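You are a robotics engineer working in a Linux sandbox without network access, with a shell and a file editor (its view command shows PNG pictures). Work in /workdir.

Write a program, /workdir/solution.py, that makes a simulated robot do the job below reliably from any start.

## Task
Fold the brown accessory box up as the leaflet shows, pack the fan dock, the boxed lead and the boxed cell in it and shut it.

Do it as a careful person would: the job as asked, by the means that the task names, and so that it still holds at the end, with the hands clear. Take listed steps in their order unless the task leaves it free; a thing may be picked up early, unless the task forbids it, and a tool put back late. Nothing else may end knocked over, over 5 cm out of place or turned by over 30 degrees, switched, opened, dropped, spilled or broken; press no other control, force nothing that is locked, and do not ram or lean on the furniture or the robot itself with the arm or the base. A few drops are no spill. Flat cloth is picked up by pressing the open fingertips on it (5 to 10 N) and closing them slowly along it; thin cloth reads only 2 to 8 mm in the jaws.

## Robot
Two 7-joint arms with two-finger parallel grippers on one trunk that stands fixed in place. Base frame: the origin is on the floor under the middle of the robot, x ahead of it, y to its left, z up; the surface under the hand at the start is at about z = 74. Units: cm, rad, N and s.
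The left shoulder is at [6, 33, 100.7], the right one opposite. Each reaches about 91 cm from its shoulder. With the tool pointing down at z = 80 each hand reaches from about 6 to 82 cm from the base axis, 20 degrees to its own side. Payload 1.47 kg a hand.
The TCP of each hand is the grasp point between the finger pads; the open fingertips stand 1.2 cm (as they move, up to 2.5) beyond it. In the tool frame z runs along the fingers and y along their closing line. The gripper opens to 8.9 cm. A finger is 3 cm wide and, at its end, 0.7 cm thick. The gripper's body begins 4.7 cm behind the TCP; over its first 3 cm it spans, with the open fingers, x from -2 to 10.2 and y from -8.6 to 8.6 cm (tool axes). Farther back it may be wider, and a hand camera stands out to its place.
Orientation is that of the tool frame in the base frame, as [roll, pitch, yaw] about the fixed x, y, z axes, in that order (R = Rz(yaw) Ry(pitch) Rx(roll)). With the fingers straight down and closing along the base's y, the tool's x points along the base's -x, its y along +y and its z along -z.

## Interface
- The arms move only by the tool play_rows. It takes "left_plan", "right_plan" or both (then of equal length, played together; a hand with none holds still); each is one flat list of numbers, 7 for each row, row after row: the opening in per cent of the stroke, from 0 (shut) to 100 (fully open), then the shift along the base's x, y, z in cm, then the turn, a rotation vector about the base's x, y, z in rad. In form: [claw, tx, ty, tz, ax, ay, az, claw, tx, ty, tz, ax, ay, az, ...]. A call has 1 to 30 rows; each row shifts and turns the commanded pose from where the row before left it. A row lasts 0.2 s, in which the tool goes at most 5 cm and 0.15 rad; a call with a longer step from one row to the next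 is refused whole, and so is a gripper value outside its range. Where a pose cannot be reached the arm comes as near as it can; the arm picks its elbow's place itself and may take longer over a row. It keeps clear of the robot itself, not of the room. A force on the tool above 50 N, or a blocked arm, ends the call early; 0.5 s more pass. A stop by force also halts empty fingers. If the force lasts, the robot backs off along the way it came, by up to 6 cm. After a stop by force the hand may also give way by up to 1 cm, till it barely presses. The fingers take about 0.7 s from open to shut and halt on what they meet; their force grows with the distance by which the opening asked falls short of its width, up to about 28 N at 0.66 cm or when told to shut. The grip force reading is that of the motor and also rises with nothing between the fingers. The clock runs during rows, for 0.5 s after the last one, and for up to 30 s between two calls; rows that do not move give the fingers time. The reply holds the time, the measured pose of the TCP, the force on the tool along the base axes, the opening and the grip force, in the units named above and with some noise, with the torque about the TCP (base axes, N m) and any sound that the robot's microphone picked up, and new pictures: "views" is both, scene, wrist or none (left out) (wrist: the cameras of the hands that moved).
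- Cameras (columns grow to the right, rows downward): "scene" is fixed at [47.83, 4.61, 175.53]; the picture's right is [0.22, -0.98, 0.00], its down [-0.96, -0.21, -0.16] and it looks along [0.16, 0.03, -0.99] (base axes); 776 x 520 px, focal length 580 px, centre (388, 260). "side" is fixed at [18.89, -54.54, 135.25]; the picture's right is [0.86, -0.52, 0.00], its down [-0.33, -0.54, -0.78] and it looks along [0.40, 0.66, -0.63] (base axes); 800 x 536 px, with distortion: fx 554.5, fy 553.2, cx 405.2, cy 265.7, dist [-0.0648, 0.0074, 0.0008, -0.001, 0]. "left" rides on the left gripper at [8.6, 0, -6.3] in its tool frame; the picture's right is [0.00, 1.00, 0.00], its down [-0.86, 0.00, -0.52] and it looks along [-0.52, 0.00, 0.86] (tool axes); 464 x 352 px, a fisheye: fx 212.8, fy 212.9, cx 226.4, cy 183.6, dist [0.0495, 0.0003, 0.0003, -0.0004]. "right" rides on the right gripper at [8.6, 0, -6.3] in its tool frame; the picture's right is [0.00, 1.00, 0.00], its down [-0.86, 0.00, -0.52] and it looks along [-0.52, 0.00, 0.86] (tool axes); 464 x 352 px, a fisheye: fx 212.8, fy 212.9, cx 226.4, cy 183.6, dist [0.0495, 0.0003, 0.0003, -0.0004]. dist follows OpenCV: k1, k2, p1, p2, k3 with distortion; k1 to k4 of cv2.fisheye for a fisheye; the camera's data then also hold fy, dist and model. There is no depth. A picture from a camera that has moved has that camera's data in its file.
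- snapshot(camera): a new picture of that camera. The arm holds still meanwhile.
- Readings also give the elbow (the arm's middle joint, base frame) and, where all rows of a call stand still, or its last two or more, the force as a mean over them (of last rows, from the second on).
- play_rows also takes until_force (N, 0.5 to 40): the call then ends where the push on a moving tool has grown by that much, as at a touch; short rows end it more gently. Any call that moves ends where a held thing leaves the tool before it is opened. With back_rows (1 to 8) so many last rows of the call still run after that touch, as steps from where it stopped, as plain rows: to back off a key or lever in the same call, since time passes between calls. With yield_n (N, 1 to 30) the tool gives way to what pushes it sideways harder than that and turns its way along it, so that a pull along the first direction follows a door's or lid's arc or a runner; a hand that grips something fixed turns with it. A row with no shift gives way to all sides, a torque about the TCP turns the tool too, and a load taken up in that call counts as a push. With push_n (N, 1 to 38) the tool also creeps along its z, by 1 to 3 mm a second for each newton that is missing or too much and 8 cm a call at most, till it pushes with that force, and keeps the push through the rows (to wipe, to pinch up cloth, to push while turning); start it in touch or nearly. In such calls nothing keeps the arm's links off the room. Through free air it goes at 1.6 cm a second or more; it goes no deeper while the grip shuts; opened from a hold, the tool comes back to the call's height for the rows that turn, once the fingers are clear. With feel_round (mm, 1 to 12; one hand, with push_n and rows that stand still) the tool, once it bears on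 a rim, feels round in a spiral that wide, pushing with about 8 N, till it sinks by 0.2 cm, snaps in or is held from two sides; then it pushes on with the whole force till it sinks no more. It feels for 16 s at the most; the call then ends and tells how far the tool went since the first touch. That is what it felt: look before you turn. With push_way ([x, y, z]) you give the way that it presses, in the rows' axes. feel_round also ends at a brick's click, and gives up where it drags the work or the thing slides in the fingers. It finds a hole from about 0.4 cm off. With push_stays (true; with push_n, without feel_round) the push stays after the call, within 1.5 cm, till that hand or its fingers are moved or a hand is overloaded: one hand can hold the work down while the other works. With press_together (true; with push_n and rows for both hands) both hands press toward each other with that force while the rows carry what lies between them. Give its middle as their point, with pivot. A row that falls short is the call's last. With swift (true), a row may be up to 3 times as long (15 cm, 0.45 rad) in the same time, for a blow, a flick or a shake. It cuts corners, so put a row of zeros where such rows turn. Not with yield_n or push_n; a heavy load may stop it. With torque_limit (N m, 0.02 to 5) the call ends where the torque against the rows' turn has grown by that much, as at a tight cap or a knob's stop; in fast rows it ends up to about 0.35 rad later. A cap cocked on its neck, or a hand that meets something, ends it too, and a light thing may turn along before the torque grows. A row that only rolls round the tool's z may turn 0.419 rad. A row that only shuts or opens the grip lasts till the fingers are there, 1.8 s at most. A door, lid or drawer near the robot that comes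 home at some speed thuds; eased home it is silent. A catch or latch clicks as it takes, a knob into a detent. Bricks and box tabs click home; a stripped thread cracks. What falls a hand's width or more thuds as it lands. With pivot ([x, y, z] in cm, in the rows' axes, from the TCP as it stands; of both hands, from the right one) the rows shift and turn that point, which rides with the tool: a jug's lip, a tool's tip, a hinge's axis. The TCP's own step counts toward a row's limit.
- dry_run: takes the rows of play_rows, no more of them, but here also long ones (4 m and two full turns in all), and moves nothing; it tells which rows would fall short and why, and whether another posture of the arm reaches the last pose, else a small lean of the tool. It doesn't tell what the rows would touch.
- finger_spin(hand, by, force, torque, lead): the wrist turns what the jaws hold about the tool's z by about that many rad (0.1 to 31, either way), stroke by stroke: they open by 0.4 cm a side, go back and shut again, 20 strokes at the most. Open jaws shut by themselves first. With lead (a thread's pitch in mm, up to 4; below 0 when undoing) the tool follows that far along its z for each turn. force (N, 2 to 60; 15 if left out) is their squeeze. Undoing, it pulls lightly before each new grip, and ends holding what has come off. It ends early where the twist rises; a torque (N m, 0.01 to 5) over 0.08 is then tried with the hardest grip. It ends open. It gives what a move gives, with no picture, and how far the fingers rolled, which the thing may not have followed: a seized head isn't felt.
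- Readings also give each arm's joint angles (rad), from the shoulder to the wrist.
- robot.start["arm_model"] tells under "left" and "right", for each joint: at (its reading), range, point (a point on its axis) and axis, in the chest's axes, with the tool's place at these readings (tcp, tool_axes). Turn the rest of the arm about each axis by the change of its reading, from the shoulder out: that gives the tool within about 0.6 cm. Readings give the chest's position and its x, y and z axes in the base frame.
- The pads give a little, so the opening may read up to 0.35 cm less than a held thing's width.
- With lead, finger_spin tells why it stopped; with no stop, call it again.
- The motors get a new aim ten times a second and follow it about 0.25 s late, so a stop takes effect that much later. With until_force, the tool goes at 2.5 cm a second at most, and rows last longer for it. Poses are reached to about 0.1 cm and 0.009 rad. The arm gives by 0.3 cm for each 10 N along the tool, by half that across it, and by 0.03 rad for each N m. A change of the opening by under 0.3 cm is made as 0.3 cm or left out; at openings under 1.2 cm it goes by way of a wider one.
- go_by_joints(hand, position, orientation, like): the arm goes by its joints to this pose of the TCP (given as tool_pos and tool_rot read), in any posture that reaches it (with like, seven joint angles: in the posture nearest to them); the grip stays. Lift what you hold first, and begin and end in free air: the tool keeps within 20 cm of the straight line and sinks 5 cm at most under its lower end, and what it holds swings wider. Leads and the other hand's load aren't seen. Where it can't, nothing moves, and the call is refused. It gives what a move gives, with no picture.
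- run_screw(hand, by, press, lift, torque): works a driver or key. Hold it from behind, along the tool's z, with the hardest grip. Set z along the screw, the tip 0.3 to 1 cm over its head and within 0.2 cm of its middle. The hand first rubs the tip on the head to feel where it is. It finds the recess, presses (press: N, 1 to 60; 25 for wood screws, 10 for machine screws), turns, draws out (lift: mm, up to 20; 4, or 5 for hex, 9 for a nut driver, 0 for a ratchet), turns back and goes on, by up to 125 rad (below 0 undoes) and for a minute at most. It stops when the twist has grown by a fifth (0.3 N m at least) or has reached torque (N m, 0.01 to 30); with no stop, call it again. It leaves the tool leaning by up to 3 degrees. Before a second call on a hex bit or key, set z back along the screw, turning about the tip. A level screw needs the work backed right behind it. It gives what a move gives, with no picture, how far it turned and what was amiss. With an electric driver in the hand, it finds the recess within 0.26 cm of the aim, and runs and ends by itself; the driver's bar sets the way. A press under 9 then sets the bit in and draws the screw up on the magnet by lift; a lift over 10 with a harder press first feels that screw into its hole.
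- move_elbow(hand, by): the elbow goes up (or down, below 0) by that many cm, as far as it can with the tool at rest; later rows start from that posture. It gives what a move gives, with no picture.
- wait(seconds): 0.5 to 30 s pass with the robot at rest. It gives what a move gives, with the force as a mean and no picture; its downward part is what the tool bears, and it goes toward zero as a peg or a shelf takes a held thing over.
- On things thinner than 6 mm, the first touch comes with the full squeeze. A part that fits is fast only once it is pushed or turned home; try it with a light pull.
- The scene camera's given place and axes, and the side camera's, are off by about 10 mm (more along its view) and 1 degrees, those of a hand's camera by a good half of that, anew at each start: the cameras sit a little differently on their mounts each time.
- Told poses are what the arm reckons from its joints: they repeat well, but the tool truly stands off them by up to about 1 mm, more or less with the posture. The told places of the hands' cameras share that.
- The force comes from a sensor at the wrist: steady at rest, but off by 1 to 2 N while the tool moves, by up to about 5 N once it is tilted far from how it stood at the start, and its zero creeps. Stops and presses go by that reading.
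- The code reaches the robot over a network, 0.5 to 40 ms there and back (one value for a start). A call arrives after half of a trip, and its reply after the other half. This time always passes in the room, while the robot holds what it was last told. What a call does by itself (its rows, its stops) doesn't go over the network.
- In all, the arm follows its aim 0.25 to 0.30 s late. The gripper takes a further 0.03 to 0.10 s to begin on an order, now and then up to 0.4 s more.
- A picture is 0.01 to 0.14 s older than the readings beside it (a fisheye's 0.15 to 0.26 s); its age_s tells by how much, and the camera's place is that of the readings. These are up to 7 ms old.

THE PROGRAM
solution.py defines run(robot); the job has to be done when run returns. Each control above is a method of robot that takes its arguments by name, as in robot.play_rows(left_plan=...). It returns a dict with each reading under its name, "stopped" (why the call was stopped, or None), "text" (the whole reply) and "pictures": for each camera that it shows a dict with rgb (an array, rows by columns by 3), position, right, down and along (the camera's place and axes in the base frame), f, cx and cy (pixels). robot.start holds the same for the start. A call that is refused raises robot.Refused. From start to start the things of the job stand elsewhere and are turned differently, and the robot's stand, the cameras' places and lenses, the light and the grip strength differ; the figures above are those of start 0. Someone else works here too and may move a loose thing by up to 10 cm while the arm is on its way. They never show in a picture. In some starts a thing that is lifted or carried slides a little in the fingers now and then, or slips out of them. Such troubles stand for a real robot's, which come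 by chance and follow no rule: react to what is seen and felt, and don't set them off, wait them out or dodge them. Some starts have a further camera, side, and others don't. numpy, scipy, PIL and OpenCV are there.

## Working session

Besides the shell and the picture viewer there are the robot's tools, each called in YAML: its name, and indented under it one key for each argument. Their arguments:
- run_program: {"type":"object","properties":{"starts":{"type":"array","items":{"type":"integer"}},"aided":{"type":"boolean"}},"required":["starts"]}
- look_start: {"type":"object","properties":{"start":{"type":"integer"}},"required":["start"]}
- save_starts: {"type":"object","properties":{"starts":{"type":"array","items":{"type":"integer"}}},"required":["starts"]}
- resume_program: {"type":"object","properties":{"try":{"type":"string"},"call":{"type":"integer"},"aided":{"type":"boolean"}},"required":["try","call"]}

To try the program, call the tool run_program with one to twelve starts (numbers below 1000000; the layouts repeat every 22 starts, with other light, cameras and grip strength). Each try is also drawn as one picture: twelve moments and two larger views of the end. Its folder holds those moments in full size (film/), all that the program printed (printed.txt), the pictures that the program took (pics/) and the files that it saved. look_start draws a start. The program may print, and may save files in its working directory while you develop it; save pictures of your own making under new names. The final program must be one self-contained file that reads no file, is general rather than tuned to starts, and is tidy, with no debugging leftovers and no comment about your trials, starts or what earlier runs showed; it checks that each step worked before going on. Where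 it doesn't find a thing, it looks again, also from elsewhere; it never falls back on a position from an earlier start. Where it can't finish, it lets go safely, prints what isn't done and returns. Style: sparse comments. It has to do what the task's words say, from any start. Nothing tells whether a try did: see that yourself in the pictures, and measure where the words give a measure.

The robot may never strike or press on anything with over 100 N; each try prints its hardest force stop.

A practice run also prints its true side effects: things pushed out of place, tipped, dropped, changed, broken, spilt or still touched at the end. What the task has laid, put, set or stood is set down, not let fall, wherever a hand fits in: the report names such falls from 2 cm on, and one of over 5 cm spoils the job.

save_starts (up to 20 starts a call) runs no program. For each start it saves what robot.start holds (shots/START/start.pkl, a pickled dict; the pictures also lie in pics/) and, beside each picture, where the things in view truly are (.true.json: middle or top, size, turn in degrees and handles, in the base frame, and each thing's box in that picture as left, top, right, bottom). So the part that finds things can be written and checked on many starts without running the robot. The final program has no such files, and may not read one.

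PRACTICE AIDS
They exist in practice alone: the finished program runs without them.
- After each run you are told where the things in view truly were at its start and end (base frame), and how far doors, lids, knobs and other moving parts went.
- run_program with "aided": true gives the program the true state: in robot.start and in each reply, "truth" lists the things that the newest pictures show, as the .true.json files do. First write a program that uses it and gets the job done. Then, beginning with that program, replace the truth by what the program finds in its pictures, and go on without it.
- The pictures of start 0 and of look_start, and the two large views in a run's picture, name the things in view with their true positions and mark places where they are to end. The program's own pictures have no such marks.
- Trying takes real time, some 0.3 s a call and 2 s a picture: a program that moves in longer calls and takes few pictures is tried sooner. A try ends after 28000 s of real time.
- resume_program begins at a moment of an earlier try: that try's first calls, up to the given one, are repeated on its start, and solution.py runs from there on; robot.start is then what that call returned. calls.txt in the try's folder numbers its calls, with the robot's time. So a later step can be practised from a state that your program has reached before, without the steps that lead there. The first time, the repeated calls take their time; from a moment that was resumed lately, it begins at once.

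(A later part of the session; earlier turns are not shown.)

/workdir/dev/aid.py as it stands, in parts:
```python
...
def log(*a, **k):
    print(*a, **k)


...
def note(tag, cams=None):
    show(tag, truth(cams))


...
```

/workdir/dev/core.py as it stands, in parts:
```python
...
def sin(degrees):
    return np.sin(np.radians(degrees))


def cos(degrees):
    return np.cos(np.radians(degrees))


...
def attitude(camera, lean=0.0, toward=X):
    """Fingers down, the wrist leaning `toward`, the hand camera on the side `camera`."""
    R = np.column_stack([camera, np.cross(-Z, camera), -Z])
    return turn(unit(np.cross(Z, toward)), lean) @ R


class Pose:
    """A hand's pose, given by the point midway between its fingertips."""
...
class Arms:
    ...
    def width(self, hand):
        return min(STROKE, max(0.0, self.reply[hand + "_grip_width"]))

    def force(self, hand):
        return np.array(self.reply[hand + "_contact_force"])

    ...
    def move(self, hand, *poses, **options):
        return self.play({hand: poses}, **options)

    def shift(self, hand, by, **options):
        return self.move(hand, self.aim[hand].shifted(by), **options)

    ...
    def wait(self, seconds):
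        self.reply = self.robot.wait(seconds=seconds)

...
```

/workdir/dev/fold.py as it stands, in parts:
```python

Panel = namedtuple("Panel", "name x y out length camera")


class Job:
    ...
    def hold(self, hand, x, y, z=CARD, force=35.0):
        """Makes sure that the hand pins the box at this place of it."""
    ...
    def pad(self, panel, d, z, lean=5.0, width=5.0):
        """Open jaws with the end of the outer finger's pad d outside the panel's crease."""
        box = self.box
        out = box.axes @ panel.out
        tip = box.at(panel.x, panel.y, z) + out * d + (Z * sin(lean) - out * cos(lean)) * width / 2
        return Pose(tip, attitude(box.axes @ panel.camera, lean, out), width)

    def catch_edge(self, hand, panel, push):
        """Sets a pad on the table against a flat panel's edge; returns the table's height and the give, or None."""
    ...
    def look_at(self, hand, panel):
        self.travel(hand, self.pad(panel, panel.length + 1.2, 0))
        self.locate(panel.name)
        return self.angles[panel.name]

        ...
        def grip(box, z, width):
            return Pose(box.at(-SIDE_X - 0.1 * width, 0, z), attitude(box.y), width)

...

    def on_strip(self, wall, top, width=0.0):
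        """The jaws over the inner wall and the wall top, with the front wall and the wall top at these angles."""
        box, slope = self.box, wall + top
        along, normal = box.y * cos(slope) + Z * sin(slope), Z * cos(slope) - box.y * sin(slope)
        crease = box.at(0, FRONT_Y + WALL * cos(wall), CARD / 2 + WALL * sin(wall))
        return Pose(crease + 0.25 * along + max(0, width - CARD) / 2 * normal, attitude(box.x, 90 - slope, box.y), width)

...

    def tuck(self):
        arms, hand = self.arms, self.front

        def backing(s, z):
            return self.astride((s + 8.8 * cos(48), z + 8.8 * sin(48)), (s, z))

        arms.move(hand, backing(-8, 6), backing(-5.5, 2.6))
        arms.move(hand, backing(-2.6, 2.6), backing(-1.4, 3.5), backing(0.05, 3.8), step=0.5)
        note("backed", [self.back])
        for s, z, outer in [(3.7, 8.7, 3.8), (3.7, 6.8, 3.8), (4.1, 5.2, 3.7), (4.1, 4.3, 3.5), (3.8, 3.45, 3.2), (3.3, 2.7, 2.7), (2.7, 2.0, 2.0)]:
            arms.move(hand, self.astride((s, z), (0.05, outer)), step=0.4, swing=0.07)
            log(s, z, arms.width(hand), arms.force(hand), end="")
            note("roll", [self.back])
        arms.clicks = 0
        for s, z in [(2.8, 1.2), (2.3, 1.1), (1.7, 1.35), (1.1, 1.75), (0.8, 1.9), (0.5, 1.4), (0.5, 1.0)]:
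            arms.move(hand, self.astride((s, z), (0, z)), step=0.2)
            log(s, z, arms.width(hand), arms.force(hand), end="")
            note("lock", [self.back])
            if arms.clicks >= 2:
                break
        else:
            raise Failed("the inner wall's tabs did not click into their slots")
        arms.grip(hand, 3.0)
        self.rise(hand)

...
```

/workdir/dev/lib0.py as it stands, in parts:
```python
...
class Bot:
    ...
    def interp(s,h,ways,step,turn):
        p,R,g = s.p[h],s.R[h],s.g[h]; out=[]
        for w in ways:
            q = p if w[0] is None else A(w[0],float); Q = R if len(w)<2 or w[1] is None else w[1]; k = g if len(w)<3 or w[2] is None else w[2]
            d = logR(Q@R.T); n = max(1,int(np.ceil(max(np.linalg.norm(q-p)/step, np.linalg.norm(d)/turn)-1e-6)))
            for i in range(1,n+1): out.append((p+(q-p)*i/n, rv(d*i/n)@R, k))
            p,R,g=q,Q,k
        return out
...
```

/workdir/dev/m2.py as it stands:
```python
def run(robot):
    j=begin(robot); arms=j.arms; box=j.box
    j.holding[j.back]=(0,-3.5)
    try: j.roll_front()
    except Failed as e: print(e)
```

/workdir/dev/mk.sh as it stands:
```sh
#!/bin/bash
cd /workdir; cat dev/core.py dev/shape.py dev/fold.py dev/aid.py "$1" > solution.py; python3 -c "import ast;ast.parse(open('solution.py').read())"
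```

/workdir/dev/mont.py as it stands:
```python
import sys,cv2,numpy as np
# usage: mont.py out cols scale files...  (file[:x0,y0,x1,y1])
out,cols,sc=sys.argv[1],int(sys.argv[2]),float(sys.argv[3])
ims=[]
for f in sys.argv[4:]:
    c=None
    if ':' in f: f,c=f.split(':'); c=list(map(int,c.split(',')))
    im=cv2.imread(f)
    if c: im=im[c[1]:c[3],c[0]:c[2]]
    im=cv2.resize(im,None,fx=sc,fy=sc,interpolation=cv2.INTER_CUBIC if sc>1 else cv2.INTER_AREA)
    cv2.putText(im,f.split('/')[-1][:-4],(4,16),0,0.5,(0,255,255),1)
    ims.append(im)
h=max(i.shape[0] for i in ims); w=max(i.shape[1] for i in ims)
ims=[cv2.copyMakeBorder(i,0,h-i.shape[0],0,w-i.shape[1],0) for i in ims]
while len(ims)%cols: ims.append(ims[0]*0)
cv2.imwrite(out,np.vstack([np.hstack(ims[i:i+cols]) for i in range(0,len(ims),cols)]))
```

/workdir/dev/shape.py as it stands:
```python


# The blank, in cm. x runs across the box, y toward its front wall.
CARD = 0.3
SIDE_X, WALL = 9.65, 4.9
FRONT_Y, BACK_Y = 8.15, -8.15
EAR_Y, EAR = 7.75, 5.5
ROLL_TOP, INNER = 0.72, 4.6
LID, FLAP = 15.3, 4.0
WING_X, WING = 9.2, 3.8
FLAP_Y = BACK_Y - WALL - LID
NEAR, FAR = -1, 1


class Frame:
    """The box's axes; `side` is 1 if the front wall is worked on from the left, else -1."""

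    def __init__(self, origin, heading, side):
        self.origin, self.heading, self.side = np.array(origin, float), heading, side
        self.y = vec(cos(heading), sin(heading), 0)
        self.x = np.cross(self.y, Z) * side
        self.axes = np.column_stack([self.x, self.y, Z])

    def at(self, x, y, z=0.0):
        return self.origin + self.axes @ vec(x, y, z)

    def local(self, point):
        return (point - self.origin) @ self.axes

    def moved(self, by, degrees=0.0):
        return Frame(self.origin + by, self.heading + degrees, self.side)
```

View /workdir/start0/pics/000_scene.png

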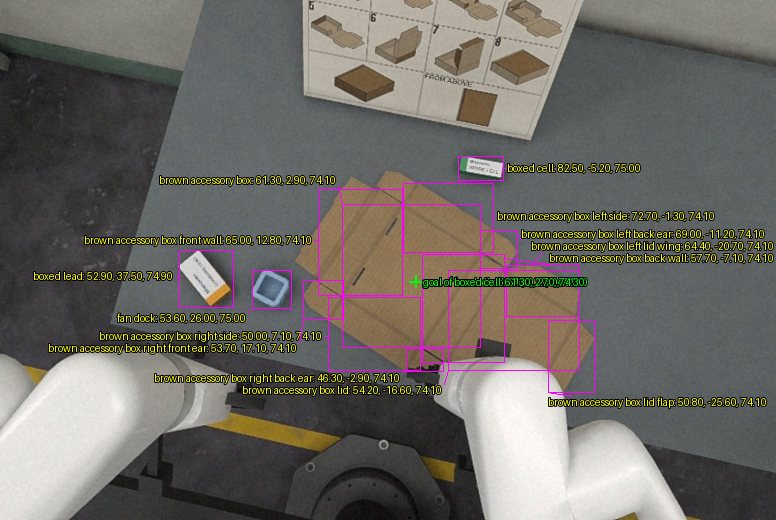

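```bash
cd /workdir && for r in 032 033 034 035 036 037; do echo "== $r"; cat runs/${r}_*/printed.txt | cut -c1-170; done
```

```text
== 032
20 [-5.1 18.2  8.1]  [s #5] ([51.3, 3.9, 74.1], -179.0, 0) nS=79 fS=80 nFE=80 fFE=81 nBE=80 fBE=79 WT=10 IW=19
30 [1.1 4.6 1.6]  [s #7] ([51.3, 3.9, 74.1], -179.0, 0) nS=79 fS=80 nFE=80 fFE=81 nBE=80 fBE=79 WT=21 IW=32
40 [1.  4.2 1.4]  [s #9] ([51.3, 3.9, 74.1], -179.0, 0) nS=79 fS=80 nFE=80 fFE=81 nBE=80 fBE=79 FW=2 WT=23 IW=34
50 [0.9 3.8 1.2]  [s #11] ([51.3, 3.9, 74.1], -179.0, 0) nS=79 fS=80 nFE=80 fFE=81 nBE=80 fBE=79 FW=5 WT=25 IW=36
60 [1.2 3.8 1.3]  [s #13] ([51.3, 3.9, 74.1], -179.0, 0) nS=79 fS=80 nFE=80 fFE=81 nBE=80 fBE=79 FW=7 WT=27 IW=39
70 [1.  3.5 0.6]  [s #15] ([51.3, 3.9, 74.1], -179.0, 0) nS=79 fS=80 nFE=80 fFE=81 nBE=80 fBE=79 FW=10 WT=30 IW=42
80 [0.9 4.5 0.5]  [s #17] ([51.3, 3.9, 74.1], -179.0, 0) nS=79 fS=80 nFE=80 fFE=81 nBE=80 fBE=79 FW=14 WT=34 IW=43
90 [0.4 5.6 0.8]  [s #19] ([51.3, 3.9, 74.1], -179.0, 0) nS=79 fS=80 nFE=80 fFE=81 nBE=80 fBE=79 FW=16 WT=41 IW=43
100 [1.2 4.9 0.5]  [s #21] ([51.3, 3.9, 74.1], -179.0, 0) nS=79 fS=80 nFE=80 fFE=81 nBE=80 fBE=79 FW=16 WT=52 IW=44
110 [1.5 4.8 0.5]  [s #23] ([51.3, 3.9, 74.1], -179.0, 0) nS=79 fS=80 nFE=80 fFE=81 nBE=80 fBE=79 FW=17 WT=63 IW=44
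120 [0.5 4.1 0.9]  [s #25] ([51.3, 3.9, 74.1], -179.0, 0) nS=79 fS=80 nFE=80 fFE=81 nBE=80 fBE=79 FW=17 WT=75 IW=44
130 [0.2 4.8 1.4]  [s #27] ([51.3, 3.9, 74.1], -179.0, 0) nS=79 fS=80 nFE=83 fFE=83 nBE=80 fBE=79 FW=12 WT=90 IW=41
140 [0.  4.3 1.8]  [s #29] ([51.3, 3.9, 74.1], -179.0, 0) nS=79 fS=80 nFE=86 fFE=86 nBE=80 fBE=79 FW=9 WT=101 IW=40
150 [0.2 3.2 1.9]  [s #31] ([51.3, 3.9, 74.1], -179.0, 0) nS=79 fS=80 nFE=90 fFE=90 nBE=80 fBE=79 FW=6 WT=113 IW=40
160 [-0.1  3.3  3. ]  [s #33] ([51.3, 3.9, 74.1], -179.0, 0) nS=79 fS=80 nFE=94 fFE=94 nBE=80 fBE=79 FW=3 WT=122 IW=40
  [free #37] ([51.3, 3.9, 74.1], -179.0, 0) nS=79 fS=80 nFE=81 fFE=82 nBE=80 fBE=79 FW=4 WT=61 IW=23
== 033
   push 4.82 5.38 [-3.2  9.1  5.7]
   push 4.23 5.29 [-2.9 15.9  6.8]
prise floor 0.04 felt -0.03 [-2.9 15.9  6.8]
 top [-2.6  9.9  9.6] [ 0.16 16.57  4.31]
  [prised #12] ([51.3, 3.9, 74.1], -179.0, 0) nS=79 fS=80 nFE=81 fFE=81 nBE=80 fBE=79 WT=24 IW=37
  [released #15] ([51.3, 3.9, 74.1], -179.0, 0) nS=79 fS=80 nFE=80 fFE=81 nBE=80 fBE=79 WT=7 IW=13
 swept [1.2 1.6 1.9]  [swept #21] ([51.3, 3.9, 74.1], -179.0, 0) nS=79 fS=80 nFE=82 fFE=82 nBE=80 fBE=79 WT=22 IW=142
  [creased #24] ([51.3, 4.0, 74.1], -179.0, 0) nS=79 fS=80 nFE=81 fFE=82 nBE=80 fBE=79 WT=12 IW=84
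 swept [-1.9  3.  13. ]  [swept #28] ([51.3, 3.9, 74.1], -179.0, 0) nS=79 fS=79 nFE=90 fFE=89 nBE=80 fBE=79 FW=89 WT=11 IW=86
  [front up #31] ([51.3, 4.0, 74.1], -179.0, 0) nS=80 fS=80 nFE=81 fFE=82 nBE=80 fBE=79 FW=42 WT=12 IW=85
  [backed #36] ([51.3, 4.0, 74.1], -179.0, 0) nS=78 fS=78 nFE=86 fFE=86 nBE=80 fBE=79 FW=78 WT=12 IW=83
3.9 6.2 5.8 [2.1 3.8 2.2]  [roll #38] ([51.3, 4.0, 74.1], -179.0, 0) nS=78 fS=78 nFE=87 fFE=87 nBE=80 fBE=79 FW=80 WT=11 IW=82
4.1 5.0 5.18 [1.9 2.6 4.1]  [roll #40] ([51.4, 4.0, 74.1], -179.0, 0) nS=81 fS=80 nFE=94 fFE=93 nBE=80 fBE=79 FW=85 WT=9 IW=92
3.86 3.7 4.03 [1.2 3.3 2.6]  [roll #42] ([51.4, 4.0, 74.1], -179.0, 0) nS=82 fS=83 nFE=90 fFE=90 nBE=80 fBE=79 FW=89 WT=14 IW=106
3.2 2.6 3.53 [-1.1  2.2  8.1]  [roll #44] ([51.4, 4.0, 74.1], -179.0, 0) nS=84 fS=84 nFE=90 fFE=90 nBE=80 fBE=79 FW=89 WT=20 IW=111
2.55 2.0 2.99 [-2.2  1.8  9.6]  [roll #46] ([51.4, 4.0, 74.1], -179.0, 0) nS=85 fS=85 nFE=90 fFE=90 nBE=80 fBE=79 FW=89 WT=26 IW=116
1.74 1.6 2.63 [-2.3 -0.6 11.6]  [roll #48] ([51.4, 4.0, 74.1], -179.0, 0) nS=86 fS=86 nFE=90 fFE=90 nBE=80 fBE=79 FW=90 WT=29 IW=119
1.2 1.5 1.87 [-0.2 -0.3  5.7]  [roll #50] ([51.4, 4.0, 74.1], -179.0, 0) nS=87 fS=87 nFE=90 fFE=90 nBE=80 fBE=79 FW=90 WT=38 IW=124
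squeeze 1.3 [0.9 0.5 3.2]
  [squeezed #53] ([51.4, 4.0, 74.1], -179.0, 0) nS=87 fS=87 nFE=90 fFE=90 nBE=80 fBE=79 FW=90 WT=49 IW=124
  [opened #56] ([51.4, 4.0, 74.1], -179.0, 0) nS=87 fS=87 nFE=90 fFE=90 nBE=80 fBE=79 FW=90 WT=37 IW=124
== 034
  [begin #4] ([51.3, 3.9, 74.1], -179.0, 0) nS=79 fS=80 nFE=81 fFE=82 nBE=80 fBE=79 FW=4 WT=61 IW=23
[-0.09 14.27  9.6 ]
 swept [-0.3  1.4  0.8]  [swept #9] ([51.3, 4.0, 74.1], -179.0, 0) nS=78 fS=79 nFE=83 fFE=83 nBE=80 fBE=79 FW=7 WT=105 IW=31
  [front up #12] ([51.3, 4.0, 74.1], -179.0, 0) nS=78 fS=79 nFE=81 fFE=82 nBE=80 fBE=79 FW=2 WT=62 IW=23
  [backed #17] ([51.3, 4.0, 74.1], -179.0, 0) nS=78 fS=79 nFE=94 fFE=94 nBE=80 fBE=79 FW=5 WT=125 IW=35
3.9 6.2 5.72 [2.4 0.2 1.9]  [roll #19] ([51.3, 4.0, 74.1], -179.0, 0) nS=78 fS=79 nFE=94 fFE=94 nBE=80 fBE=79 FW=3 WT=127 IW=35
4.1 5.0 5.0 [0.6 1.1 2.3]  [roll #21] ([51.3, 4.0, 74.1], -179.0, 0) nS=78 fS=79 nFE=93 fFE=93 nBE=80 fBE=79 FW=3 WT=126 IW=35
3.86 3.7 4.39 [0.1 0.4 2.7]  [roll #23] ([51.4, 4.0, 74.1], -179.0, 0) nS=78 fS=79 nFE=94 fFE=94 nBE=80 fBE=79 FW=3 WT=127 IW=35
3.2 2.6 3.38 [ 0.1 -0.3  2.4]  [roll #25] ([51.4, 4.0, 74.1], -179.0, 0) nS=78 fS=79 nFE=94 fFE=94 nBE=80 fBE=79 FW=2 WT=128 IW=35
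2.55 2.0 2.66 [-0.8  1.9  1.6]  [roll #27] ([51.4, 4.0, 74.1], -179.0, 0) nS=77 fS=78 nFE=95 fFE=95 nBE=80 fBE=79 FW=3 WT=128 IW=35
1.74 1.6 1.87 [-0.5 -0.9  2.6]  [roll #29] ([51.4, 4.0, 74.1], -179.0, 0) nS=77 fS=78 nFE=97 fFE=97 nBE=80 fBE=79 FW=3 WT=133 IW=35
1.2 1.5 1.37 [-0.4 -1.2  2.1]  [roll #31] ([51.4, 4.0, 74.1], -179.0, 0) nS=77 fS=78 nFE=97 fFE=97 nBE=80 fBE=79 FW=2 WT=134 IW=35
squeeze 0.36 [0.7 0.5 1.6]
  [squeezed #34] ([51.4, 4.0, 74.1], -179.0, 0) nS=77 fS=78 nFE=98 fFE=98 nBE=80 fBE=79 FW=3 WT=135 IW=35
  [opened #37] ([51.4, 4.0, 74.1], -179.0, 0) nS=77 fS=78 nFE=95 fFE=95 nBE=80 fBE=79 WT=133 IW=34
== 035
   push 4.7 5.71 [-3.8 15.   7.2]
   push 4.41 5.67 [-4.5 17.8  8.2]
prise floor 0.07 felt 0.47 [-4.5 17.8  8.2]
 top [-0.7  6.5  4.3] [ 0.12 11.88  3.91]
  [prised #13] ([51.3, 4.0, 74.1], -179.0, 0) nS=79 fS=80 nFE=91 fFE=88 nBE=80 fBE=79 FW=57 WT=80 IW=21
  [released #16] ([51.3, 4.0, 74.1], -179.0, 0) nS=78 fS=80 nFE=81 fFE=82 nBE=80 fBE=79 FW=26 WT=62 IW=22
 swept [-1.4  3.8 -1.5]  [swept #20] ([51.4, 4.0, 74.1], -179.0, 0) nS=78 fS=79 nFE=107 fFE=105 nBE=80 fBE=79 FW=92 WT=49 IW=22
  [front up #23] ([51.4, 4.0, 74.1], -179.0, 0) nS=78 fS=80 nFE=81 fFE=82 nBE=80 fBE=79 FW=44 WT=49 IW=22
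  [backed #28] ([51.4, 4.0, 74.1], -179.0, 0) nS=77 fS=78 nFE=88 fFE=87 nBE=80 fBE=79 FW=79 WT=49 IW=22
3.9 6.2 6.12 [-1.9  9.6  8.2]  [roll #30] ([51.4, 4.0, 74.1], -179.0, 0) nS=78 fS=78 nFE=84 fFE=84 nBE=80 fBE=79 FW=68 WT=62 IW=27
4.1 5.0 5.8 [-0.6  5.2  7.2]  [roll #32] ([51.4, 4.0, 74.1], -179.0, 0) nS=80 fS=80 nFE=92 fFE=92 nBE=80 fBE=79 FW=74 WT=55 IW=42
3.86 3.7 5.11 [-1.3  8.1  6.8]  [roll #34] ([51.4, 4.0, 74.1], -179.0, 0) nS=90 fS=90 nFE=88 fFE=88 nBE=80 fBE=79 FW=69 WT=74 IW=41
3.2 2.6 4.79 [-0.7  1.9  6.6]  [roll #36] ([51.4, 4.0, 74.1], -179.0, 0) nS=91 fS=91 nFE=92 fFE=92 nBE=80 fBE=79 FW=76 WT=54 IW=69
2.55 2.0 4.46 [ 1.7 -0.2  3.5]  [roll #38] ([51.4, 4.0, 74.1], -179.0, 0) nS=91 fS=91 nFE=89 fFE=89 nBE=80 fBE=79 FW=81 WT=36 IW=95
1.74 1.6 4.28 [ 1.9 -5.   5.2]  [roll #40] ([51.4, 4.0, 74.1], -179.0, 0) nS=91 fS=91 nFE=89 fFE=89 nBE=80 fBE=79 FW=82 WT=32 IW=101
1.2 1.5 4.0 [  4.  -10.   -0.4]  [roll #42] ([51.4, 4.0, 74.1], -179.0, 0) nS=91 fS=91 nFE=89 fFE=89 nBE=80 fBE=79 FW=84 WT=25 IW=111
squeeze 3.89 [  3.9 -10.9  -0.3]
  [squeezed #45] ([51.4, 4.1, 74.1], -179.0, 0) nS=91 fS=91 nFE=89 fFE=89 nBE=80 fBE=79 FW=85 WT=24 IW=114
  [opened #48] ([51.4, 4.1, 74.1], -179.0, 0) nS=91 fS=91 nFE=89 fFE=89 nBE=80 fBE=79 FW=86 WT=24 IW=115
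== 036
[ 1.5  4.9 -0.6]  [backed #5] ([51.4, 4.0, 74.1], -179.0, 0) nS=77 fS=78 nFE=98 fFE=96 nBE=80 fBE=79 FW=86 WT=49 IW=21
3.7 8.7 6.16 [0.9 3.7 1.5]  [roll #7] ([51.4, 4.0, 74.1], -179.0, 0) nS=79 fS=80 nFE=100 fFE=98 nBE=80 fBE=79 FW=90 WT=47 IW=21
3.7 6.8 4.68 [ 2.6  3.  -0.4]  [roll #9] ([51.4, 4.0, 74.1], -179.0, 0) nS=79 fS=80 nFE=99 fFE=98 nBE=80 fBE=79 FW=89 WT=48 IW=22
4.1 5.2 4.36 [-0.5  3.6  4.1]  [roll #11] ([51.4, 4.0, 74.1], -179.0, 0) nS=83 fS=83 nFE=104 fFE=102 nBE=80 fBE=79 FW=92 WT=54 IW=33
4.1 4.3 4.46 [0.8 1.7 6. ]  [roll #13] ([51.4, 4.0, 74.1], -179.0, 0) nS=86 fS=86 nFE=102 fFE=101 nBE=80 fBE=79 FW=91 WT=60 IW=38
NOTE play_rows ['stopped in row 2 (left hand): the held thing left the tool; the commanded pose is now the measured one']
3.8 3.45 3.74 [2.3 2.9 4. ]  [roll #16] ([51.4, 4.0, 74.1], -179.0, 0) nS=88 fS=88 nFE=94 fFE=94 nBE=80 fBE=79 FW=91 WT=78 IW=38
NOTE play_rows ['stopped in row 2 (left hand): the held thing left the tool; the commanded pose is now the measured one']
3.3 2.7 3.38 [2.  3.7 3.9]  [roll #19] ([51.4, 4.0, 74.1], -179.0, 0) nS=90 fS=90 nFE=93 fFE=93 nBE=80 fBE=79 FW=91 WT=92 IW=38
2.6 2.1 2.52 [-0.8  5.4  9.4]  [roll #21] ([51.4, 4.0, 74.1], -179.0, 0) nS=90 fS=90 nFE=92 fFE=92 nBE=80 fBE=79 FW=91 WT=97 IW=47
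1.8 1.7 2.05 [-3.4  5.1 12.4]  [roll #23] ([51.4, 4.0, 74.1], -179.0, 0) nS=90 fS=90 nFE=91 fFE=91 nBE=80 fBE=79 FW=90 WT=98 IW=58
1.2 1.5 2.05 [-4.   2.4 15. ]  [roll #25] ([51.4, 4.0, 74.1], -179.0, 0) nS=90 fS=90 nFE=90 fFE=90 nBE=80 fBE=79 FW=90 WT=98 IW=59
squeeze 2.02 [-3.  -1.2 14.4]
  [squeezed #28] ([51.4, 4.0, 74.1], -179.0, 0) nS=90 fS=90 nFE=90 fFE=90 nBE=80 fBE=79 FW=90 WT=97 IW=60
  [opened #31] ([51.4, 4.0, 74.1], -179.0, 0) nS=90 fS=90 nFE=90 fFE=90 nBE=80 fBE=79 FW=88 WT=96 IW=47
== 037
2.0 1.15 2.45 [ 0.5 -7.   2.5]  [roll #6] ([51.4, 4.0, 74.1], -179.0, 0) nS=89 fS=89 nFE=90 fFE=90 nBE=80 fBE=79 FW=89 WT=90 IW=72
1.7 1.35 2.16 [ 1.5 -6.2 -0.3]  [roll #8] ([51.4, 4.1, 74.1], -179.0, 0) nS=89 fS=89 nFE=90 fFE=90 nBE=80 fBE=79 FW=89 WT=82 IW=84
1.4 1.55 1.69 [ 3.2 -6.6 -3.9]  [roll #10] ([51.4, 4.1, 74.1], -179.0, 0) nS=88 fS=88 nFE=90 fFE=90 nBE=80 fBE=79 FW=89 WT=74 IW=98
NOTE play_rows ['heard: click, click', 'stopped in row 2 (left hand): the held thing left the tool; the commanded pose is now the measured one']
1.1 1.75 1.15 [-0.3  3.6 -2.4]  [roll #13] ([51.4, 4.2, 74.1], -179.0, 0) nS=89 fS=89 nFE=90 fFE=90 nBE=80 fBE=79 FW=90 WT=82 IW=97
0.8 1.9 0.97 [-0.6  4.5 -0.4]  [roll #15] ([51.4, 4.2, 74.1], -179.0, 0) nS=89 fS=89 nFE=90 fFE=90 nBE=80 fBE=79 FW=90 WT=83 IW=98
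squeeze 0.97 [-0.4  4.2 -0.2]
  [squeezed #18] ([51.4, 4.2, 74.1], -179.0, 0) nS=89 fS=89 nFE=90 fFE=90 nBE=80 fBE=79 FW=90 WT=83 IW=98
1.5 0.97 [-4.4  6.   5.4]  [down #20] ([51.4, 4.2, 74.1], -179.0, 0) nS=89 fS=89 nFE=90 fFE=90 nBE=80 fBE=79 FW=90 WT=83 IW=98
1.1 0.97 [-8.6  7.2 13.9]  [down #22] ([51.4, 4.2, 74.1], -179.0, 0) nS=89 fS=89 nFE=90 fFE=90 nBE=80 fBE=79 FW=90 WT=83 IW=98
0.7 0.97 [-9.6  8.1 18.8]  [down #24] ([51.4, 4.2, 74.1], -179.0, 0) nS=89 fS=89 nFE=90 fFE=90 nBE=80 fBE=79 FW=90 WT=83 IW=98
  [opened #27] ([51.4, 4.2, 74.1], -179.0, 0) nS=89 fS=89 nFE=90 fFE=90 nBE=80 fBE=79 FW=89 WT=83 IW=96
```

```bash
cd /workdir && echo == 053; tail -32 runs/053_*/printed.txt | cut -c1-170; echo == 054; cat runs/054_*/printed.txt | cut -c1-170; cat runs/054_*/solution.py | sed -n '/^def run/,$p'
```

```text
== 053
   hold [-12.5  -9.4  35.6] [ 0.14 -3.44  0.71]
 [look #141]  nBE=91
 [look #144]  
   ear [-0.4  0.6  0. ] [ear held #150] 52.9 6.5 -179 t0 fS=77 fFE=134
 [look #155]  fFE=76
   ear [0.1 0.5 0.4] [ear held #161] 53.0 6.5 -179 t0 nS=79 nFE=135
 [look #167]  nFE=76
   floor -0.05 True (0.02 7 6) (-0.06 14 3) (-0.10 18 6)   top [2.84 4.26 8.93 7.7 ]
 [released #178]  WT=7 IW=13
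   swept [0.9 1.6 2.7] [swept #184] 53.1 6.5 -179 t0 nFE=83 fFE=83 FW=4 WT=29 IW=136
 [creased #187]  nFE=76 fFE=76 WT=15 IW=76
   floor -0.11 True (0.78 16 7) (0.76 17 5)   top [2.61 4.14 1.21 0.3 ]
 [released #197] 53.1 6.6 -179 t0 
   swept [-9.1  5.1 21.6] [swept #201] 53.2 6.5 -179 t0 nFE=100 fFE=106 FW=84 WT=21 IW=73
 [front up #204] 53.2 6.6 -179 t0 nFE=76 fFE=76 FW=40 WT=16 IW=75
 [look #208]  
 [backed #211]  nS=75 fS=74 nFE=93 fFE=95 FW=85 WT=13 IW=70
3.7 8.7 6.19 [-0.6  3.   0.5] [roll #213]  FW=89 IW=66
3.7 6.8 4.76 [-0.5  3.7  0.7] [roll #215]  fS=76
4.1 5.2 4.37 [-3.6  3.7 10. ] [roll #217]  nS=78 nFE=96 fFE=98 FW=92 WT=9 IW=77
4.1 4.3 4.39 [-6.7  4.3 17. ] [roll #219]  fS=79 IW=83
3.8 3.45 4.29 [-9.2  5.6 23.8] [roll #221]  nS=79 IW=89
3.3 2.7 3.77 [-12.6   7.9  33. ] [roll #223]  fS=81 nFE=94 fFE=95 WT=7 IW=97
2.7 2.0 3.04 [-6.3  7.4 22.5] [roll #225]  nS=84 fS=84 nFE=91 fFE=91 WT=23 IW=108
2.8 1.2 3.07 [-1.1  5.  15.8] [lock #227]  WT=31 IW=111
2.3 1.1 2.6 [ 1.5  4.  10.5] [lock #229]  nS=86 fS=86 nFE=90 fFE=90 FW=90 WT=35 IW=116
1.7 1.35 1.92 [4.1 2.8 4.5] [lock #231]  WT=38 IW=123
1.1 1.75 1.56 [7.  0.1 0.2] [lock #233]  WT=44
0.8 1.9 1.27 [ 7.5 -0.1  0.4] [lock #235] 53.2 6.6 -178 t0 WT=49
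0.5 1.4 1.04 [5.  0.4 2. ] [lock #237]  nS=88 fS=88 WT=55
0.5 1.0 0.91 [-0.5  3.2 11.3] [lock #239]  WT=58 IW=121
FAILED the inner wall's tabs did not click into their slots
== 054
 [look #2] 53.2 6.6 -178 t0 nS=88 fS=88 nFE=90 fFE=90 nBE=91 fBE=92 FW=91 WT=58 IW=121
1.4 [-1.3 -1.7  1. ] [loose #6]  WT=51
[-8.24  7.41  5.78]
10 [-1.2 -2.4  9.5] [-8.2   7.54  5.69] 1.4 [0.2 1.  0.3] [press #12] 53.3 6.8 -178 t1 
20 [-5.3 -5.5 20.1] [-8.16  7.66  5.6 ] 1.43 [1.3 2.2 0.4] [press #15] 53.3 6.8 -178 t2 WT=54 IW=119
30 [-7.1 -7.3 28.7] [-8.14  7.77  5.47] 1.4 [2.  4.4 0.3] [press #18] 53.3 6.9 -178 t3 WT=70 IW=106 BW=-2
0.96 [1.3 6.  0.4] [squeeze #21] 53.3 6.8 -178 t1 IW=109
def run(robot):
    j=begin(robot); arms=j.arms; box=j.box
    arms.aim[j.front]=arms.pose(j.front,0.5)
    arms.move(j.front,j.astride((0.5,1.6),(0,1.6)),step=0.3)
    arms.move(j.front,*[j.astride((1.15,1.6),(-0.15,1.6))]*3)
    log(arms.width(j.front),arms.force(j.front),end=''); note('loose')
    j.rise(j.back,9)
    R=attitude(-box.y,40,-box.x)
    p=Pose(box.at(-7.5,7.7,5.6+0.45),R)
    arms.move(j.back,Pose(box.at(-9,0,10),R),p.shifted(2*Z))
    log(box.local(arms.pose(j.back).tip))
    arms.move(j.back,p,until_force=5)
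    for f in (10,20,30):
        arms.move(j.back,*[arms.aim[j.back]]*6,push_n=f,push_stays=True,push_way=[0,0,-1])
        log(f,arms.force(j.back),box.local(arms.pose(j.back).tip),arms.width(j.front),arms.force(j.front),end=''); note('press')
        if arms.clicks: break
    arms.move(j.front,*[j.astride((0.75,1.6),(0.25,1.6))]*3)
    log(arms.width(j.front),arms.force(j.front),end=''); note('squeeze')
```

```bash
cd /workdir && sed -n '/^def run/,$p' runs/032_*/solution.py; sed -n '/^def run/,$p' runs/035_*/solution.py; cat runs/056_*/printed.txt | cut -c1-150
```

```text
def run(robot):
    j=begin(robot); arms=j.arms; box=j.box
    R=attitude(box.x); L=5.3
    crease=box.at(0,FRONT_Y+WALL)
    def at(d,z): return Pose(crease+box.y*(d+FINGER)+Z*z,R)
    arms.move('left',at(L+1.2,0.5))
    for a in np.arange(20,161,10):
        r=L-np.interp(a,[20,60,90],[0.8,0.8,1.5])
        below=np.interp(a,[20,60,90],[1.0,1.2,0.0])
        arms.move('left',at(r*cos(a)+0.15*sin(a),0.15+r*sin(a)-0.15*cos(a)-below),step=0.4)
        log(a,arms.force('left'),end=''); note('s',['right'])
    arms.shift('left',4*Z)
    arms.shift('left',4*Z+4*box.y)
    note('free')
def run(robot):
    j=begin(robot)
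    box=j.box
    hand=j.front
    j.arms.move(hand,Pose(box.at(0,FRONT_Y+WALL+2.5,8),attitude(box.x)))
    crease,ok=j.prise(hand, box.at(0,FRONT_Y), box.y, WALL+0.3, box.x, 60, preload=1.3)
    note('released')
    j.sweep(hand, box.at(0,FRONT_Y), box.y, WALL + 0.3, box.x, 88, preload=0.9)
    note("front up")
    j.tuck()
back 15 0.36 floor -0.09 [-0.16 -0.1  15.88  6.9 ] | [-0.23  0.2  15.51  0.6 ] [-0.0, 1.8, 1.8] | [-0.34  0.94 15.58  1.7 ] [-0.0, 6.0, 6.1]
back 15 0.12 floor -0.08 [ 0.05 -0.09 17.5   5.4 ] | [-0.04  0.31 15.72  1.2 ] [0.9, 3.3, 3.3] | [-0.18  0.95 15.73  2.2 ] [0.8, 7.3, 7.1]
back 9 0.36 floor -0.10 [ 0.01 -0.09 10.51  5.3 ] | [-0.03  0.28  9.87 -0.1 ] [2.2, 1.2, 0.9] | [-0.12  0.91  9.97  0.3 ] [3.8, 3.3, 2.9]
back 9 0.12 floor -0.06 [ 0.02 -0.09 10.06  6.3 ] | [-0.02  0.31  8.38  0.2 ] [2.6, 1.1, 1.1] | [-0.17  0.91  8.39  0.3 ] [4.0, 3.3, 2.9]
back 5 0.2 floor -0.08 [ 0.01 -0.08  6.19  4.4 ] | [-0.03  0.3   5.65  0.  ] [2.5, 1.0, 1.0] | [-0.09  0.97  5.45  0.2 ] [4.7, 2.7, 2.2]
(8.8, 3.0) 15 0.36 floor -0.06 [-0.03 -0.18 16.62  4.3 ] | [-0.06  0.23 16.59  0.4 ] [2.5, 1.0, 1.1] | [-0.11  0.89 17.11  1.3 ] [3.1, 4.3, 3.9]
(8.8, 3.0) 15 0.12 floor -0.02 [-0.03 -0.15 16.01  4.  ] | [-0.06  0.23 15.3   0.1 ] [2.6, 0.8, 0.9] | [-0.15  0.92 15.89  1.3 ] [3.2, 4.5, 4.1]
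(8.8, 3.0) 9 0.36 floor -0.06 [-0.03 -0.14 10.24  5.4 ] | [-0.06  0.25  9.59  0.  ] [2.4, 0.8, 0.9] | [-0.12  0.91  9.69  0.4 ] [4.2, 3.0, 2.5]
(8.8, 3.0) 9 0.12 floor -0.05 [-0.04 -0.13  9.64  4.8 ] | [-0.05  0.22  9.49 -0.4 ] [2.0, 0.9, 1.0] | [-0.12  0.94  9.66  0.  ] [4.2, 3.0, 2.5]
(8.8, 3.0) 5 0.2 floor -0.03 [-0.01 -0.12  6.53  4.9 ] | [-0.08  0.31  5.77 -0.4 ] [2.6, 1.0, 1.1] | [-0.11  0.93  5.77  0.2 ] [4.7, 2.7, 2.2]
(8.8, 6.0) 15 0.36 floor -0.03 [-0.07 -0.15 16.03  3.9 ] | [-0.09  0.32 16.38  0.2 ] [2.5, 1.2, 1.1] | [-0.18  0.92 16.92  1.1 ] [2.9, 4.3, 3.9]
(8.8, 6.0) 15 0.12 floor -0.02 [-0.1  -0.18 15.85  4.8 ] | [-0.1   0.23 15.71  0.2 ] [2.5, 0.7, 0.8] | [-0.19  0.92 16.39  1.5 ] [3.0, 4.6, 4.2]
(8.8, 6.0) 9 0.36 floor -0.07 [ 0.01 -0.13  9.95  5.3 ] | [-0.03  0.27 10.65 -0.1 ] [2.6, 0.8, 0.9] | [-0.09  0.94 10.46  0.4 ] [4.1, 3.2, 2.7]
(8.8, 6.0) 9 0.12 floor -0.02 [-0.01 -0.11  9.26  4.6 ] | [-0.02  0.34  9.6  -0.5 ] [2.7, 1.0, 1.1] | [-0.09  0.97 11.2   0.3 ] [4.0, 3.6, 3.1]
(8.8, 6.0) 5 0.2 floor -0.03 [ 0.02 -0.09  5.64  4.8 ] | [-0.02  0.42  5.66 -0.4 ] [2.9, 1.1, 1.0] | [-0.07  0.91  6.99 -0.2 ] [4.4, 2.6, 2.2]
```

```bash
cd /workdir && ls runs/057_start4/film && python3 dev/mont.py tmp/m.png 3 1.0 runs/057_start4/pics/{234,237,239,241,243,245}_right.png
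```

```text
00_293s.png
01_293s.png
02_309s.png
03_309s.png
04_309s.png
05_327s.png
06_327s.png
07_345s.png
08_345s.png
09_345s.png
10_356s.png
11_356s.png
```

View /workdir/tmp/m.png

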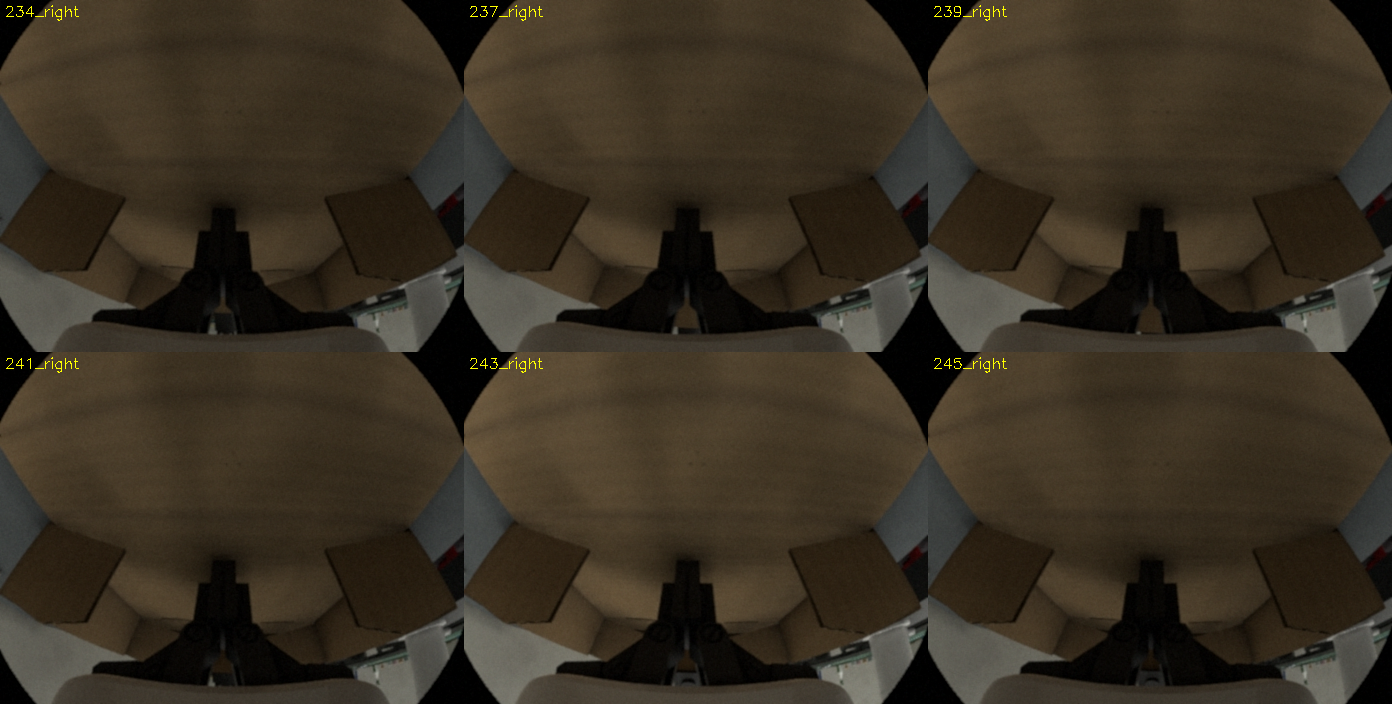

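```bash
cd /workdir && python3 - <<'E'
s=open('dev/fold.py').read()
a=s.index("    def on_strip(")
b=s.index("    def tuck(")
new='''    def crease_strip(self):
        """Wedges a pad under the inner wall and bends it over, so that the outer of its two creases gives first."""
        arms, hand, wall = self.arms, self.front, FRONT
        self.hold(self.back, 0, -3.5)
        self.look_at(hand, wall)
        floor, give = self.catch_edge(hand, wall, 7)
        edge = wall.length - give
        path = [self.pad(wall, edge, floor + z) for z in (-0.1, 0.15, 0.4, 0.65, 0.9)]
        path += [self.pad(wall, edge - 0.15, floor + 1.2, 45), self.pad(wall, wall.length - 1.3, floor + 1.2, 45)]
        for p in (path[:5], path[5:6], path[6:]):
            arms.move(hand, *p, step=0.3, swing=0.08)
            log(arms.force(hand), end="")
            note("lift", [self.back])

        def under(slope, width=5.0):
            r = np.interp(slope, [25, 45], [4.2, 4.0])
            below = np.interp(slope, [25, 45], [0.45, 0.15])
            d, z = WALL + r * cos(slope) + below * sin(slope), 0.7 + r * sin(slope) - below * cos(slope)
            return self.pad(wall, d, z - np.interp(slope, [90, 130], [0, 0.5]), np.interp(slope, [45, 95], [45, 0]), width)

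        for a in range(25, 131, 15):
            arms.move(hand, *[under(a + k) for k in (0, 5, 10)], step=0.45, swing=0.08)
            log(a, arms.force(hand), end="")
            note("over", [self.back])
        arms.wait(5)
        arms.move(hand, *[under(a) for a in (120, 105, 95)], step=0.8)

    def lift_wall(self):
        arms, hand, wall = self.arms, self.front, FRONT

        def held(angle, width=0.0):
            lean = np.interp(angle, [20, 70], [0, 15])
            crease = self.box.at(0, FRONT_Y + WALL * cos(angle), CARD / 2 + WALL * sin(angle))
            return Pose(crease + 2.6 * (Z * cos(lean) - self.box.y * sin(lean)), attitude(self.box.x, -lean, self.box.y), width)

        arms.move(hand, self.pad(wall, WALL + 0.15, 3.2, 0, 5), held(6, CARD), held(6), held(6), step=0.5)
        log(arms.width(hand), arms.force(hand), end="")
        note("clamped", [self.back])
        for a in range(10, 71, 15):
            arms.move(hand, *[held(a + k) for k in (0, 5, 10)], step=0.45)
            log(a, arms.force(hand), end="")
            note("wall", [self.back])
        arms.wait(5)
        arms.move(hand, *[held(a) for a in (65, 50, 40)], step=0.8)
        arms.grip(hand, 5)
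        arms.shift(hand, 6 * Z)
        note("free")

    def roll_front(self):
        self.crease_strip()
        self.lift_wall()
        self.tuck()

'''
s=s[:a]+new+s[b:]
s=s.replace('''Panel = namedtuple("Panel", "name x y out length camera")
''','''Panel = namedtuple("Panel", "name x y out length camera")
FRONT = Panel("front wall", 0, FRONT_Y, Y, WALL + ROLL_TOP + INNER, X)
''')
s=s.replace('''        arms.move(hand, backing(-8, 6), backing(-5.5, 2.6))
        arms.move(hand, backing(-2.6, 2.6), backing(-1.4, 3.5), backing(0.05, 3.8), step=0.5)''','''        arms.move(hand, backing(-8, 10), backing(-8, 6), backing(-6, 1.5))
        arms.move(hand, backing(-3.6, 1.5), backing(-2.6, 2.6), backing(-1.4, 3.5), backing(0.05, 3.8), step=0.5)''')
s=s.replace("[(3.7, 8.7, 3.8), (3.7, 6.8, 3.8),","[(3.1, 8.5, 3.8), (3.7, 6.8, 3.8),")
open('dev/fold.py','w').write(s)
E
dev/mk.sh dev/m2.py
```

```text
(no output)
```

resume_program:
  try: "055_start4"
  call: 182
  aided: true

```text
start 4: the program ran to its end; ended at 375 s after 86 calls; force stops 0; side effects: ac box is still touched; ac box front is still touched; ac box inner is still touched; picture: runs/058_start4/film.png
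truly, at the start (base frame, cm): brown accessory box middle [59.5, 2.6, 74.1], turned -165.0 degrees; fan dock middle [51.1, 37.3, 75.0], turned 60.0 degrees; brown accessory box inside top [59.5, 2.5, 74.3], turned -165.0 degrees; boxed lead middle [68.2, 32.4, 74.9], turned -85.0 degrees; boxed cell middle [60.2, -41.0, 75.0], turned 83.0 degrees; brown accessory box right lid wing middle [54.4, -20.6, 74.1], turned to 0.0 degrees (shut 90.0, open 0.0); brown accessory box right back ear middle [50.6, -10.8, 74.1], turned to 0.0 degrees (shut 90.0, open 0.0); brown accessory box lid middle [65.0, -17.3, 74.1], turned to 0.0 degrees (shut 90.0, open 0.0); brown accessory box back wall middle [62.3, -7.6, 74.1], turned to -0.0 degrees (shut 90.0, open 0.0); brown accessory box inner wall middle [55.2, 18.2, 74.1], turned to -0.0 degrees (shut 90.0, open 0.0); brown accessory box right side middle [47.8, -0.6, 74.1], turned to 0.0 degrees (shut 90.0, open 0.0); brown accessory box lid flap middle [67.6, -26.6, 74.1], turned to 0.0 degrees (shut 90.0, open 0.0); brown accessory box wall top middle [55.9, 15.6, 74.1], turned to -0.0 degrees (shut 90.0, open 0.0); brown accessory box right front ear middle [45.0, 9.8, 74.1], turned to -0.0 degrees (shut 90.0, open 0.0); brown accessory box front wall middle [56.7, 12.9, 74.1], turned to -0.0 degrees (shut 90.0, open 0.0); brown accessory box left lid wing middle [75.8, -14.7, 74.1], turned to 0.0 degrees (shut 90.0, open 0.0)
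truly, at the end (base frame, cm): brown accessory box middle [53.1, 6.6, 74.1], turned -178.0 degrees; fan dock middle [51.1, 37.3, 75.0], turned 60.0 degrees; brown accessory box inside top [53.1, 6.4, 74.3], turned -178.0 degrees; boxed lead middle [68.2, 32.4, 74.9], turned -85.0 degrees; boxed cell middle [60.2, -41.0, 75.0], turned 83.0 degrees; brown accessory box inner wall middle [52.9, 13.6, 76.8], turned to 85.7 degrees (shut 90.0, open 0.0); brown accessory box wall top middle [52.9, 14.5, 79.1], turned to 81.0 degrees (shut 90.0, open 0.0); brown accessory box front wall middle [52.9, 14.8, 76.6], turned to 88.7 degrees (shut 90.0, open 0.0); brown accessory box right front ear middle [46.1, 14.2, 76.6], turned to 89.5 degrees (shut 90.0, open 0.0); brown accessory box left front ear middle [59.6, 14.6, 76.6], turned to 89.5 degrees (shut 90.0, open 0.0); brown accessory box back wall middle [53.4, -4.1, 74.2], turned to 0.6 degrees (shut 90.0, open 0.0); brown accessory box left back ear middle [60.2, -1.0, 76.6], turned to 91.8 degrees (shut 90.0, open 0.0); brown accessory box right back ear middle [46.4, -1.4, 76.6], turned to 91.2 degrees (shut 90.0, open 0.0); brown accessory box left side middle [62.8, 6.8, 76.6], turned to 89.5 degrees (shut 90.0, open 0.0); brown accessory box right side middle [43.4, 6.3, 76.6], turned to 89.5 degrees (shut 90.0, open 0.0); brown accessory box lid middle [53.7, -14.2, 74.2], turned to -0.3 degrees (shut 90.0, open 0.0)
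truly, parts that move: brown accessory box right lid wing turns from 90 (shut) to 0 (open) degrees: 0 at the start, 0 to 0 on the way, 0 at the end; brown accessory box right back ear turns from 90 (shut) to 0 (open) degrees: 0 at the start, 0 to 91.3 on the way, 91.2 at the end; brown accessory box lid turns from 90 (shut) to 0 (open) degrees: 0 at the start, -0.3 to 0 on the way, -0.3 at the end; brown accessory box back wall turns from 90 (shut) to 0 (open) degrees: -0 at the start, -0 to 1.1 on the way, 0.6 at the end; brown accessory box inner wall turns from 90 (shut) to 0 (open) degrees: -0 at the start, -3.4 to 85.7 on the way, 85.7 at the end; brown accessory box right side turns from 90 (shut) to 0 (open) degrees: 0 at the start, 0 to 90.3 on the way, 89.5 at the end; brown accessory box lid flap turns from 90 (shut) to 0 (open) degrees: 0 at the start, 0 to 0 on the way, 0 at the end; brown accessory box wall top turns from 90 (shut) to 0 (open) degrees: -0 at the start, -0 to 111.9 on the way, 81 at the end
 [look #2] 53.0 6.6 -179 t0 nS=79 fS=77 nFE=76 fFE=76 nBE=91 fBE=92
 [look #6]  
   floor -0.02 True (-0.04 4 4) (-0.10 8 4)[0.8 6.7 0.1] [lift #14]  FW=3 WT=2 IW=2
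[-1.6  6.9  0.1] [lift #16]  
[-3.9 12.6  0.7] [lift #18]  
25 [-4.3 13.8  3.2] [over #20] 53.1 6.6 -179 t0 FW=4 WT=12 IW=12
40 [-4.   9.2  5.8] [over #22] 53.1 6.5 -179 t0 FW=-0 WT=28 IW=24
55 [-0.5  3.8  0.4] [over #24]  FW=9 IW=28
70 [-0.9  5.4  1.1] [over #26]  FW=14 WT=32 IW=32
85 [-0.1  4.6  1.3] [over #28]  WT=50 IW=33
100 [-0.9  4.1  1.8] [over #30]  FW=9 WT=70
115 [-1.   3.4  2. ] [over #32]  FW=7 WT=91 IW=32
130 [-0.2  4.1  1.6] [over #34]  nFE=84 fFE=84 WT=109
0.31 [-1.5  3.6  0.4] [clamped #38]  nFE=76 fFE=76 FW=1 WT=74 IW=15
10 [ 0.5  4.4 -2.5] [wall #40]  FW=14 WT=66 IW=12
25 [ 1.1  5.1 -1.2] [wall #42]  FW=28 WT=58 IW=9
40 [0.4 5.7 0.1] [wall #44]  FW=43 WT=51 IW=6
55 [-0.8  6.5  2.5] [wall #46]  nS=77 nFE=79 fFE=78 FW=57 WT=44 IW=4
70 [-1.3  6.   4. ] [wall #48]  fS=74 nFE=84 fFE=84 FW=72 WT=37 IW=-2
 [free #54]  nFE=76 fFE=76 FW=36 WT=60 IW=4
 [backed #57]  nS=74 nFE=98 fFE=99 FW=86 WT=55
3.1 8.5 5.67 [-1.6  3.2  1.1] [roll #59]  nS=76 nFE=101 fFE=102 FW=89 WT=51
3.7 6.8 4.68 [0.5 2.1 1.2] [roll #61]  nS=79 fS=78 nFE=104 fFE=106 FW=91 WT=56 IW=7
4.1 5.2 4.21 [-1.   3.2  5.3] [roll #63]  nS=84 fS=84 nFE=108 fFE=109 WT=66 IW=18
4.1 4.3 4.21 [-2.8  3.   7.7] [roll #65]  nS=88 fS=88 nFE=106 fFE=106 WT=75 IW=21
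3.8 3.45 3.87 [0.7 4.6 5.2] [roll #68]  nS=90 fS=90 nFE=92 fFE=92 WT=95 IW=17
3.3 2.7 3.28 [-1.   5.1  8.6] [roll #70]  WT=98 IW=27
2.7 2.0 2.83 [-1.   4.2  9.9] [roll #72]  IW=41
2.8 1.2 2.96 [-0.2  2.7  4.3] [lock #74]  nFE=90 fFE=90 IW=51
2.3 1.1 2.47 [-1.   2.7  4.7] [lock #76]  IW=58
1.7 1.35 2.31 [ 1.1  0.4 -0.1] [lock #78]  FW=89 IW=62
1.1 1.75 2.0 [ 5.3 -4.3 -6.8] [lock #80] 53.1 6.5 -179 t1 WT=86 IW=78
0.8 1.9 1.87 [ 4.5 -5.3 -7.2] [lock #82] 53.1 6.5 -178 t1 WT=83 IW=82
0.5 1.4 1.85 [-0.8 -4.5 -0.2] [lock #84] 53.1 6.6 -178 t0 WT=82 IW=85
0.5 1.0 1.85 [-2.7 -2.6  7.4] [lock #86]  
the inner wall's tabs did not click into their slots
```

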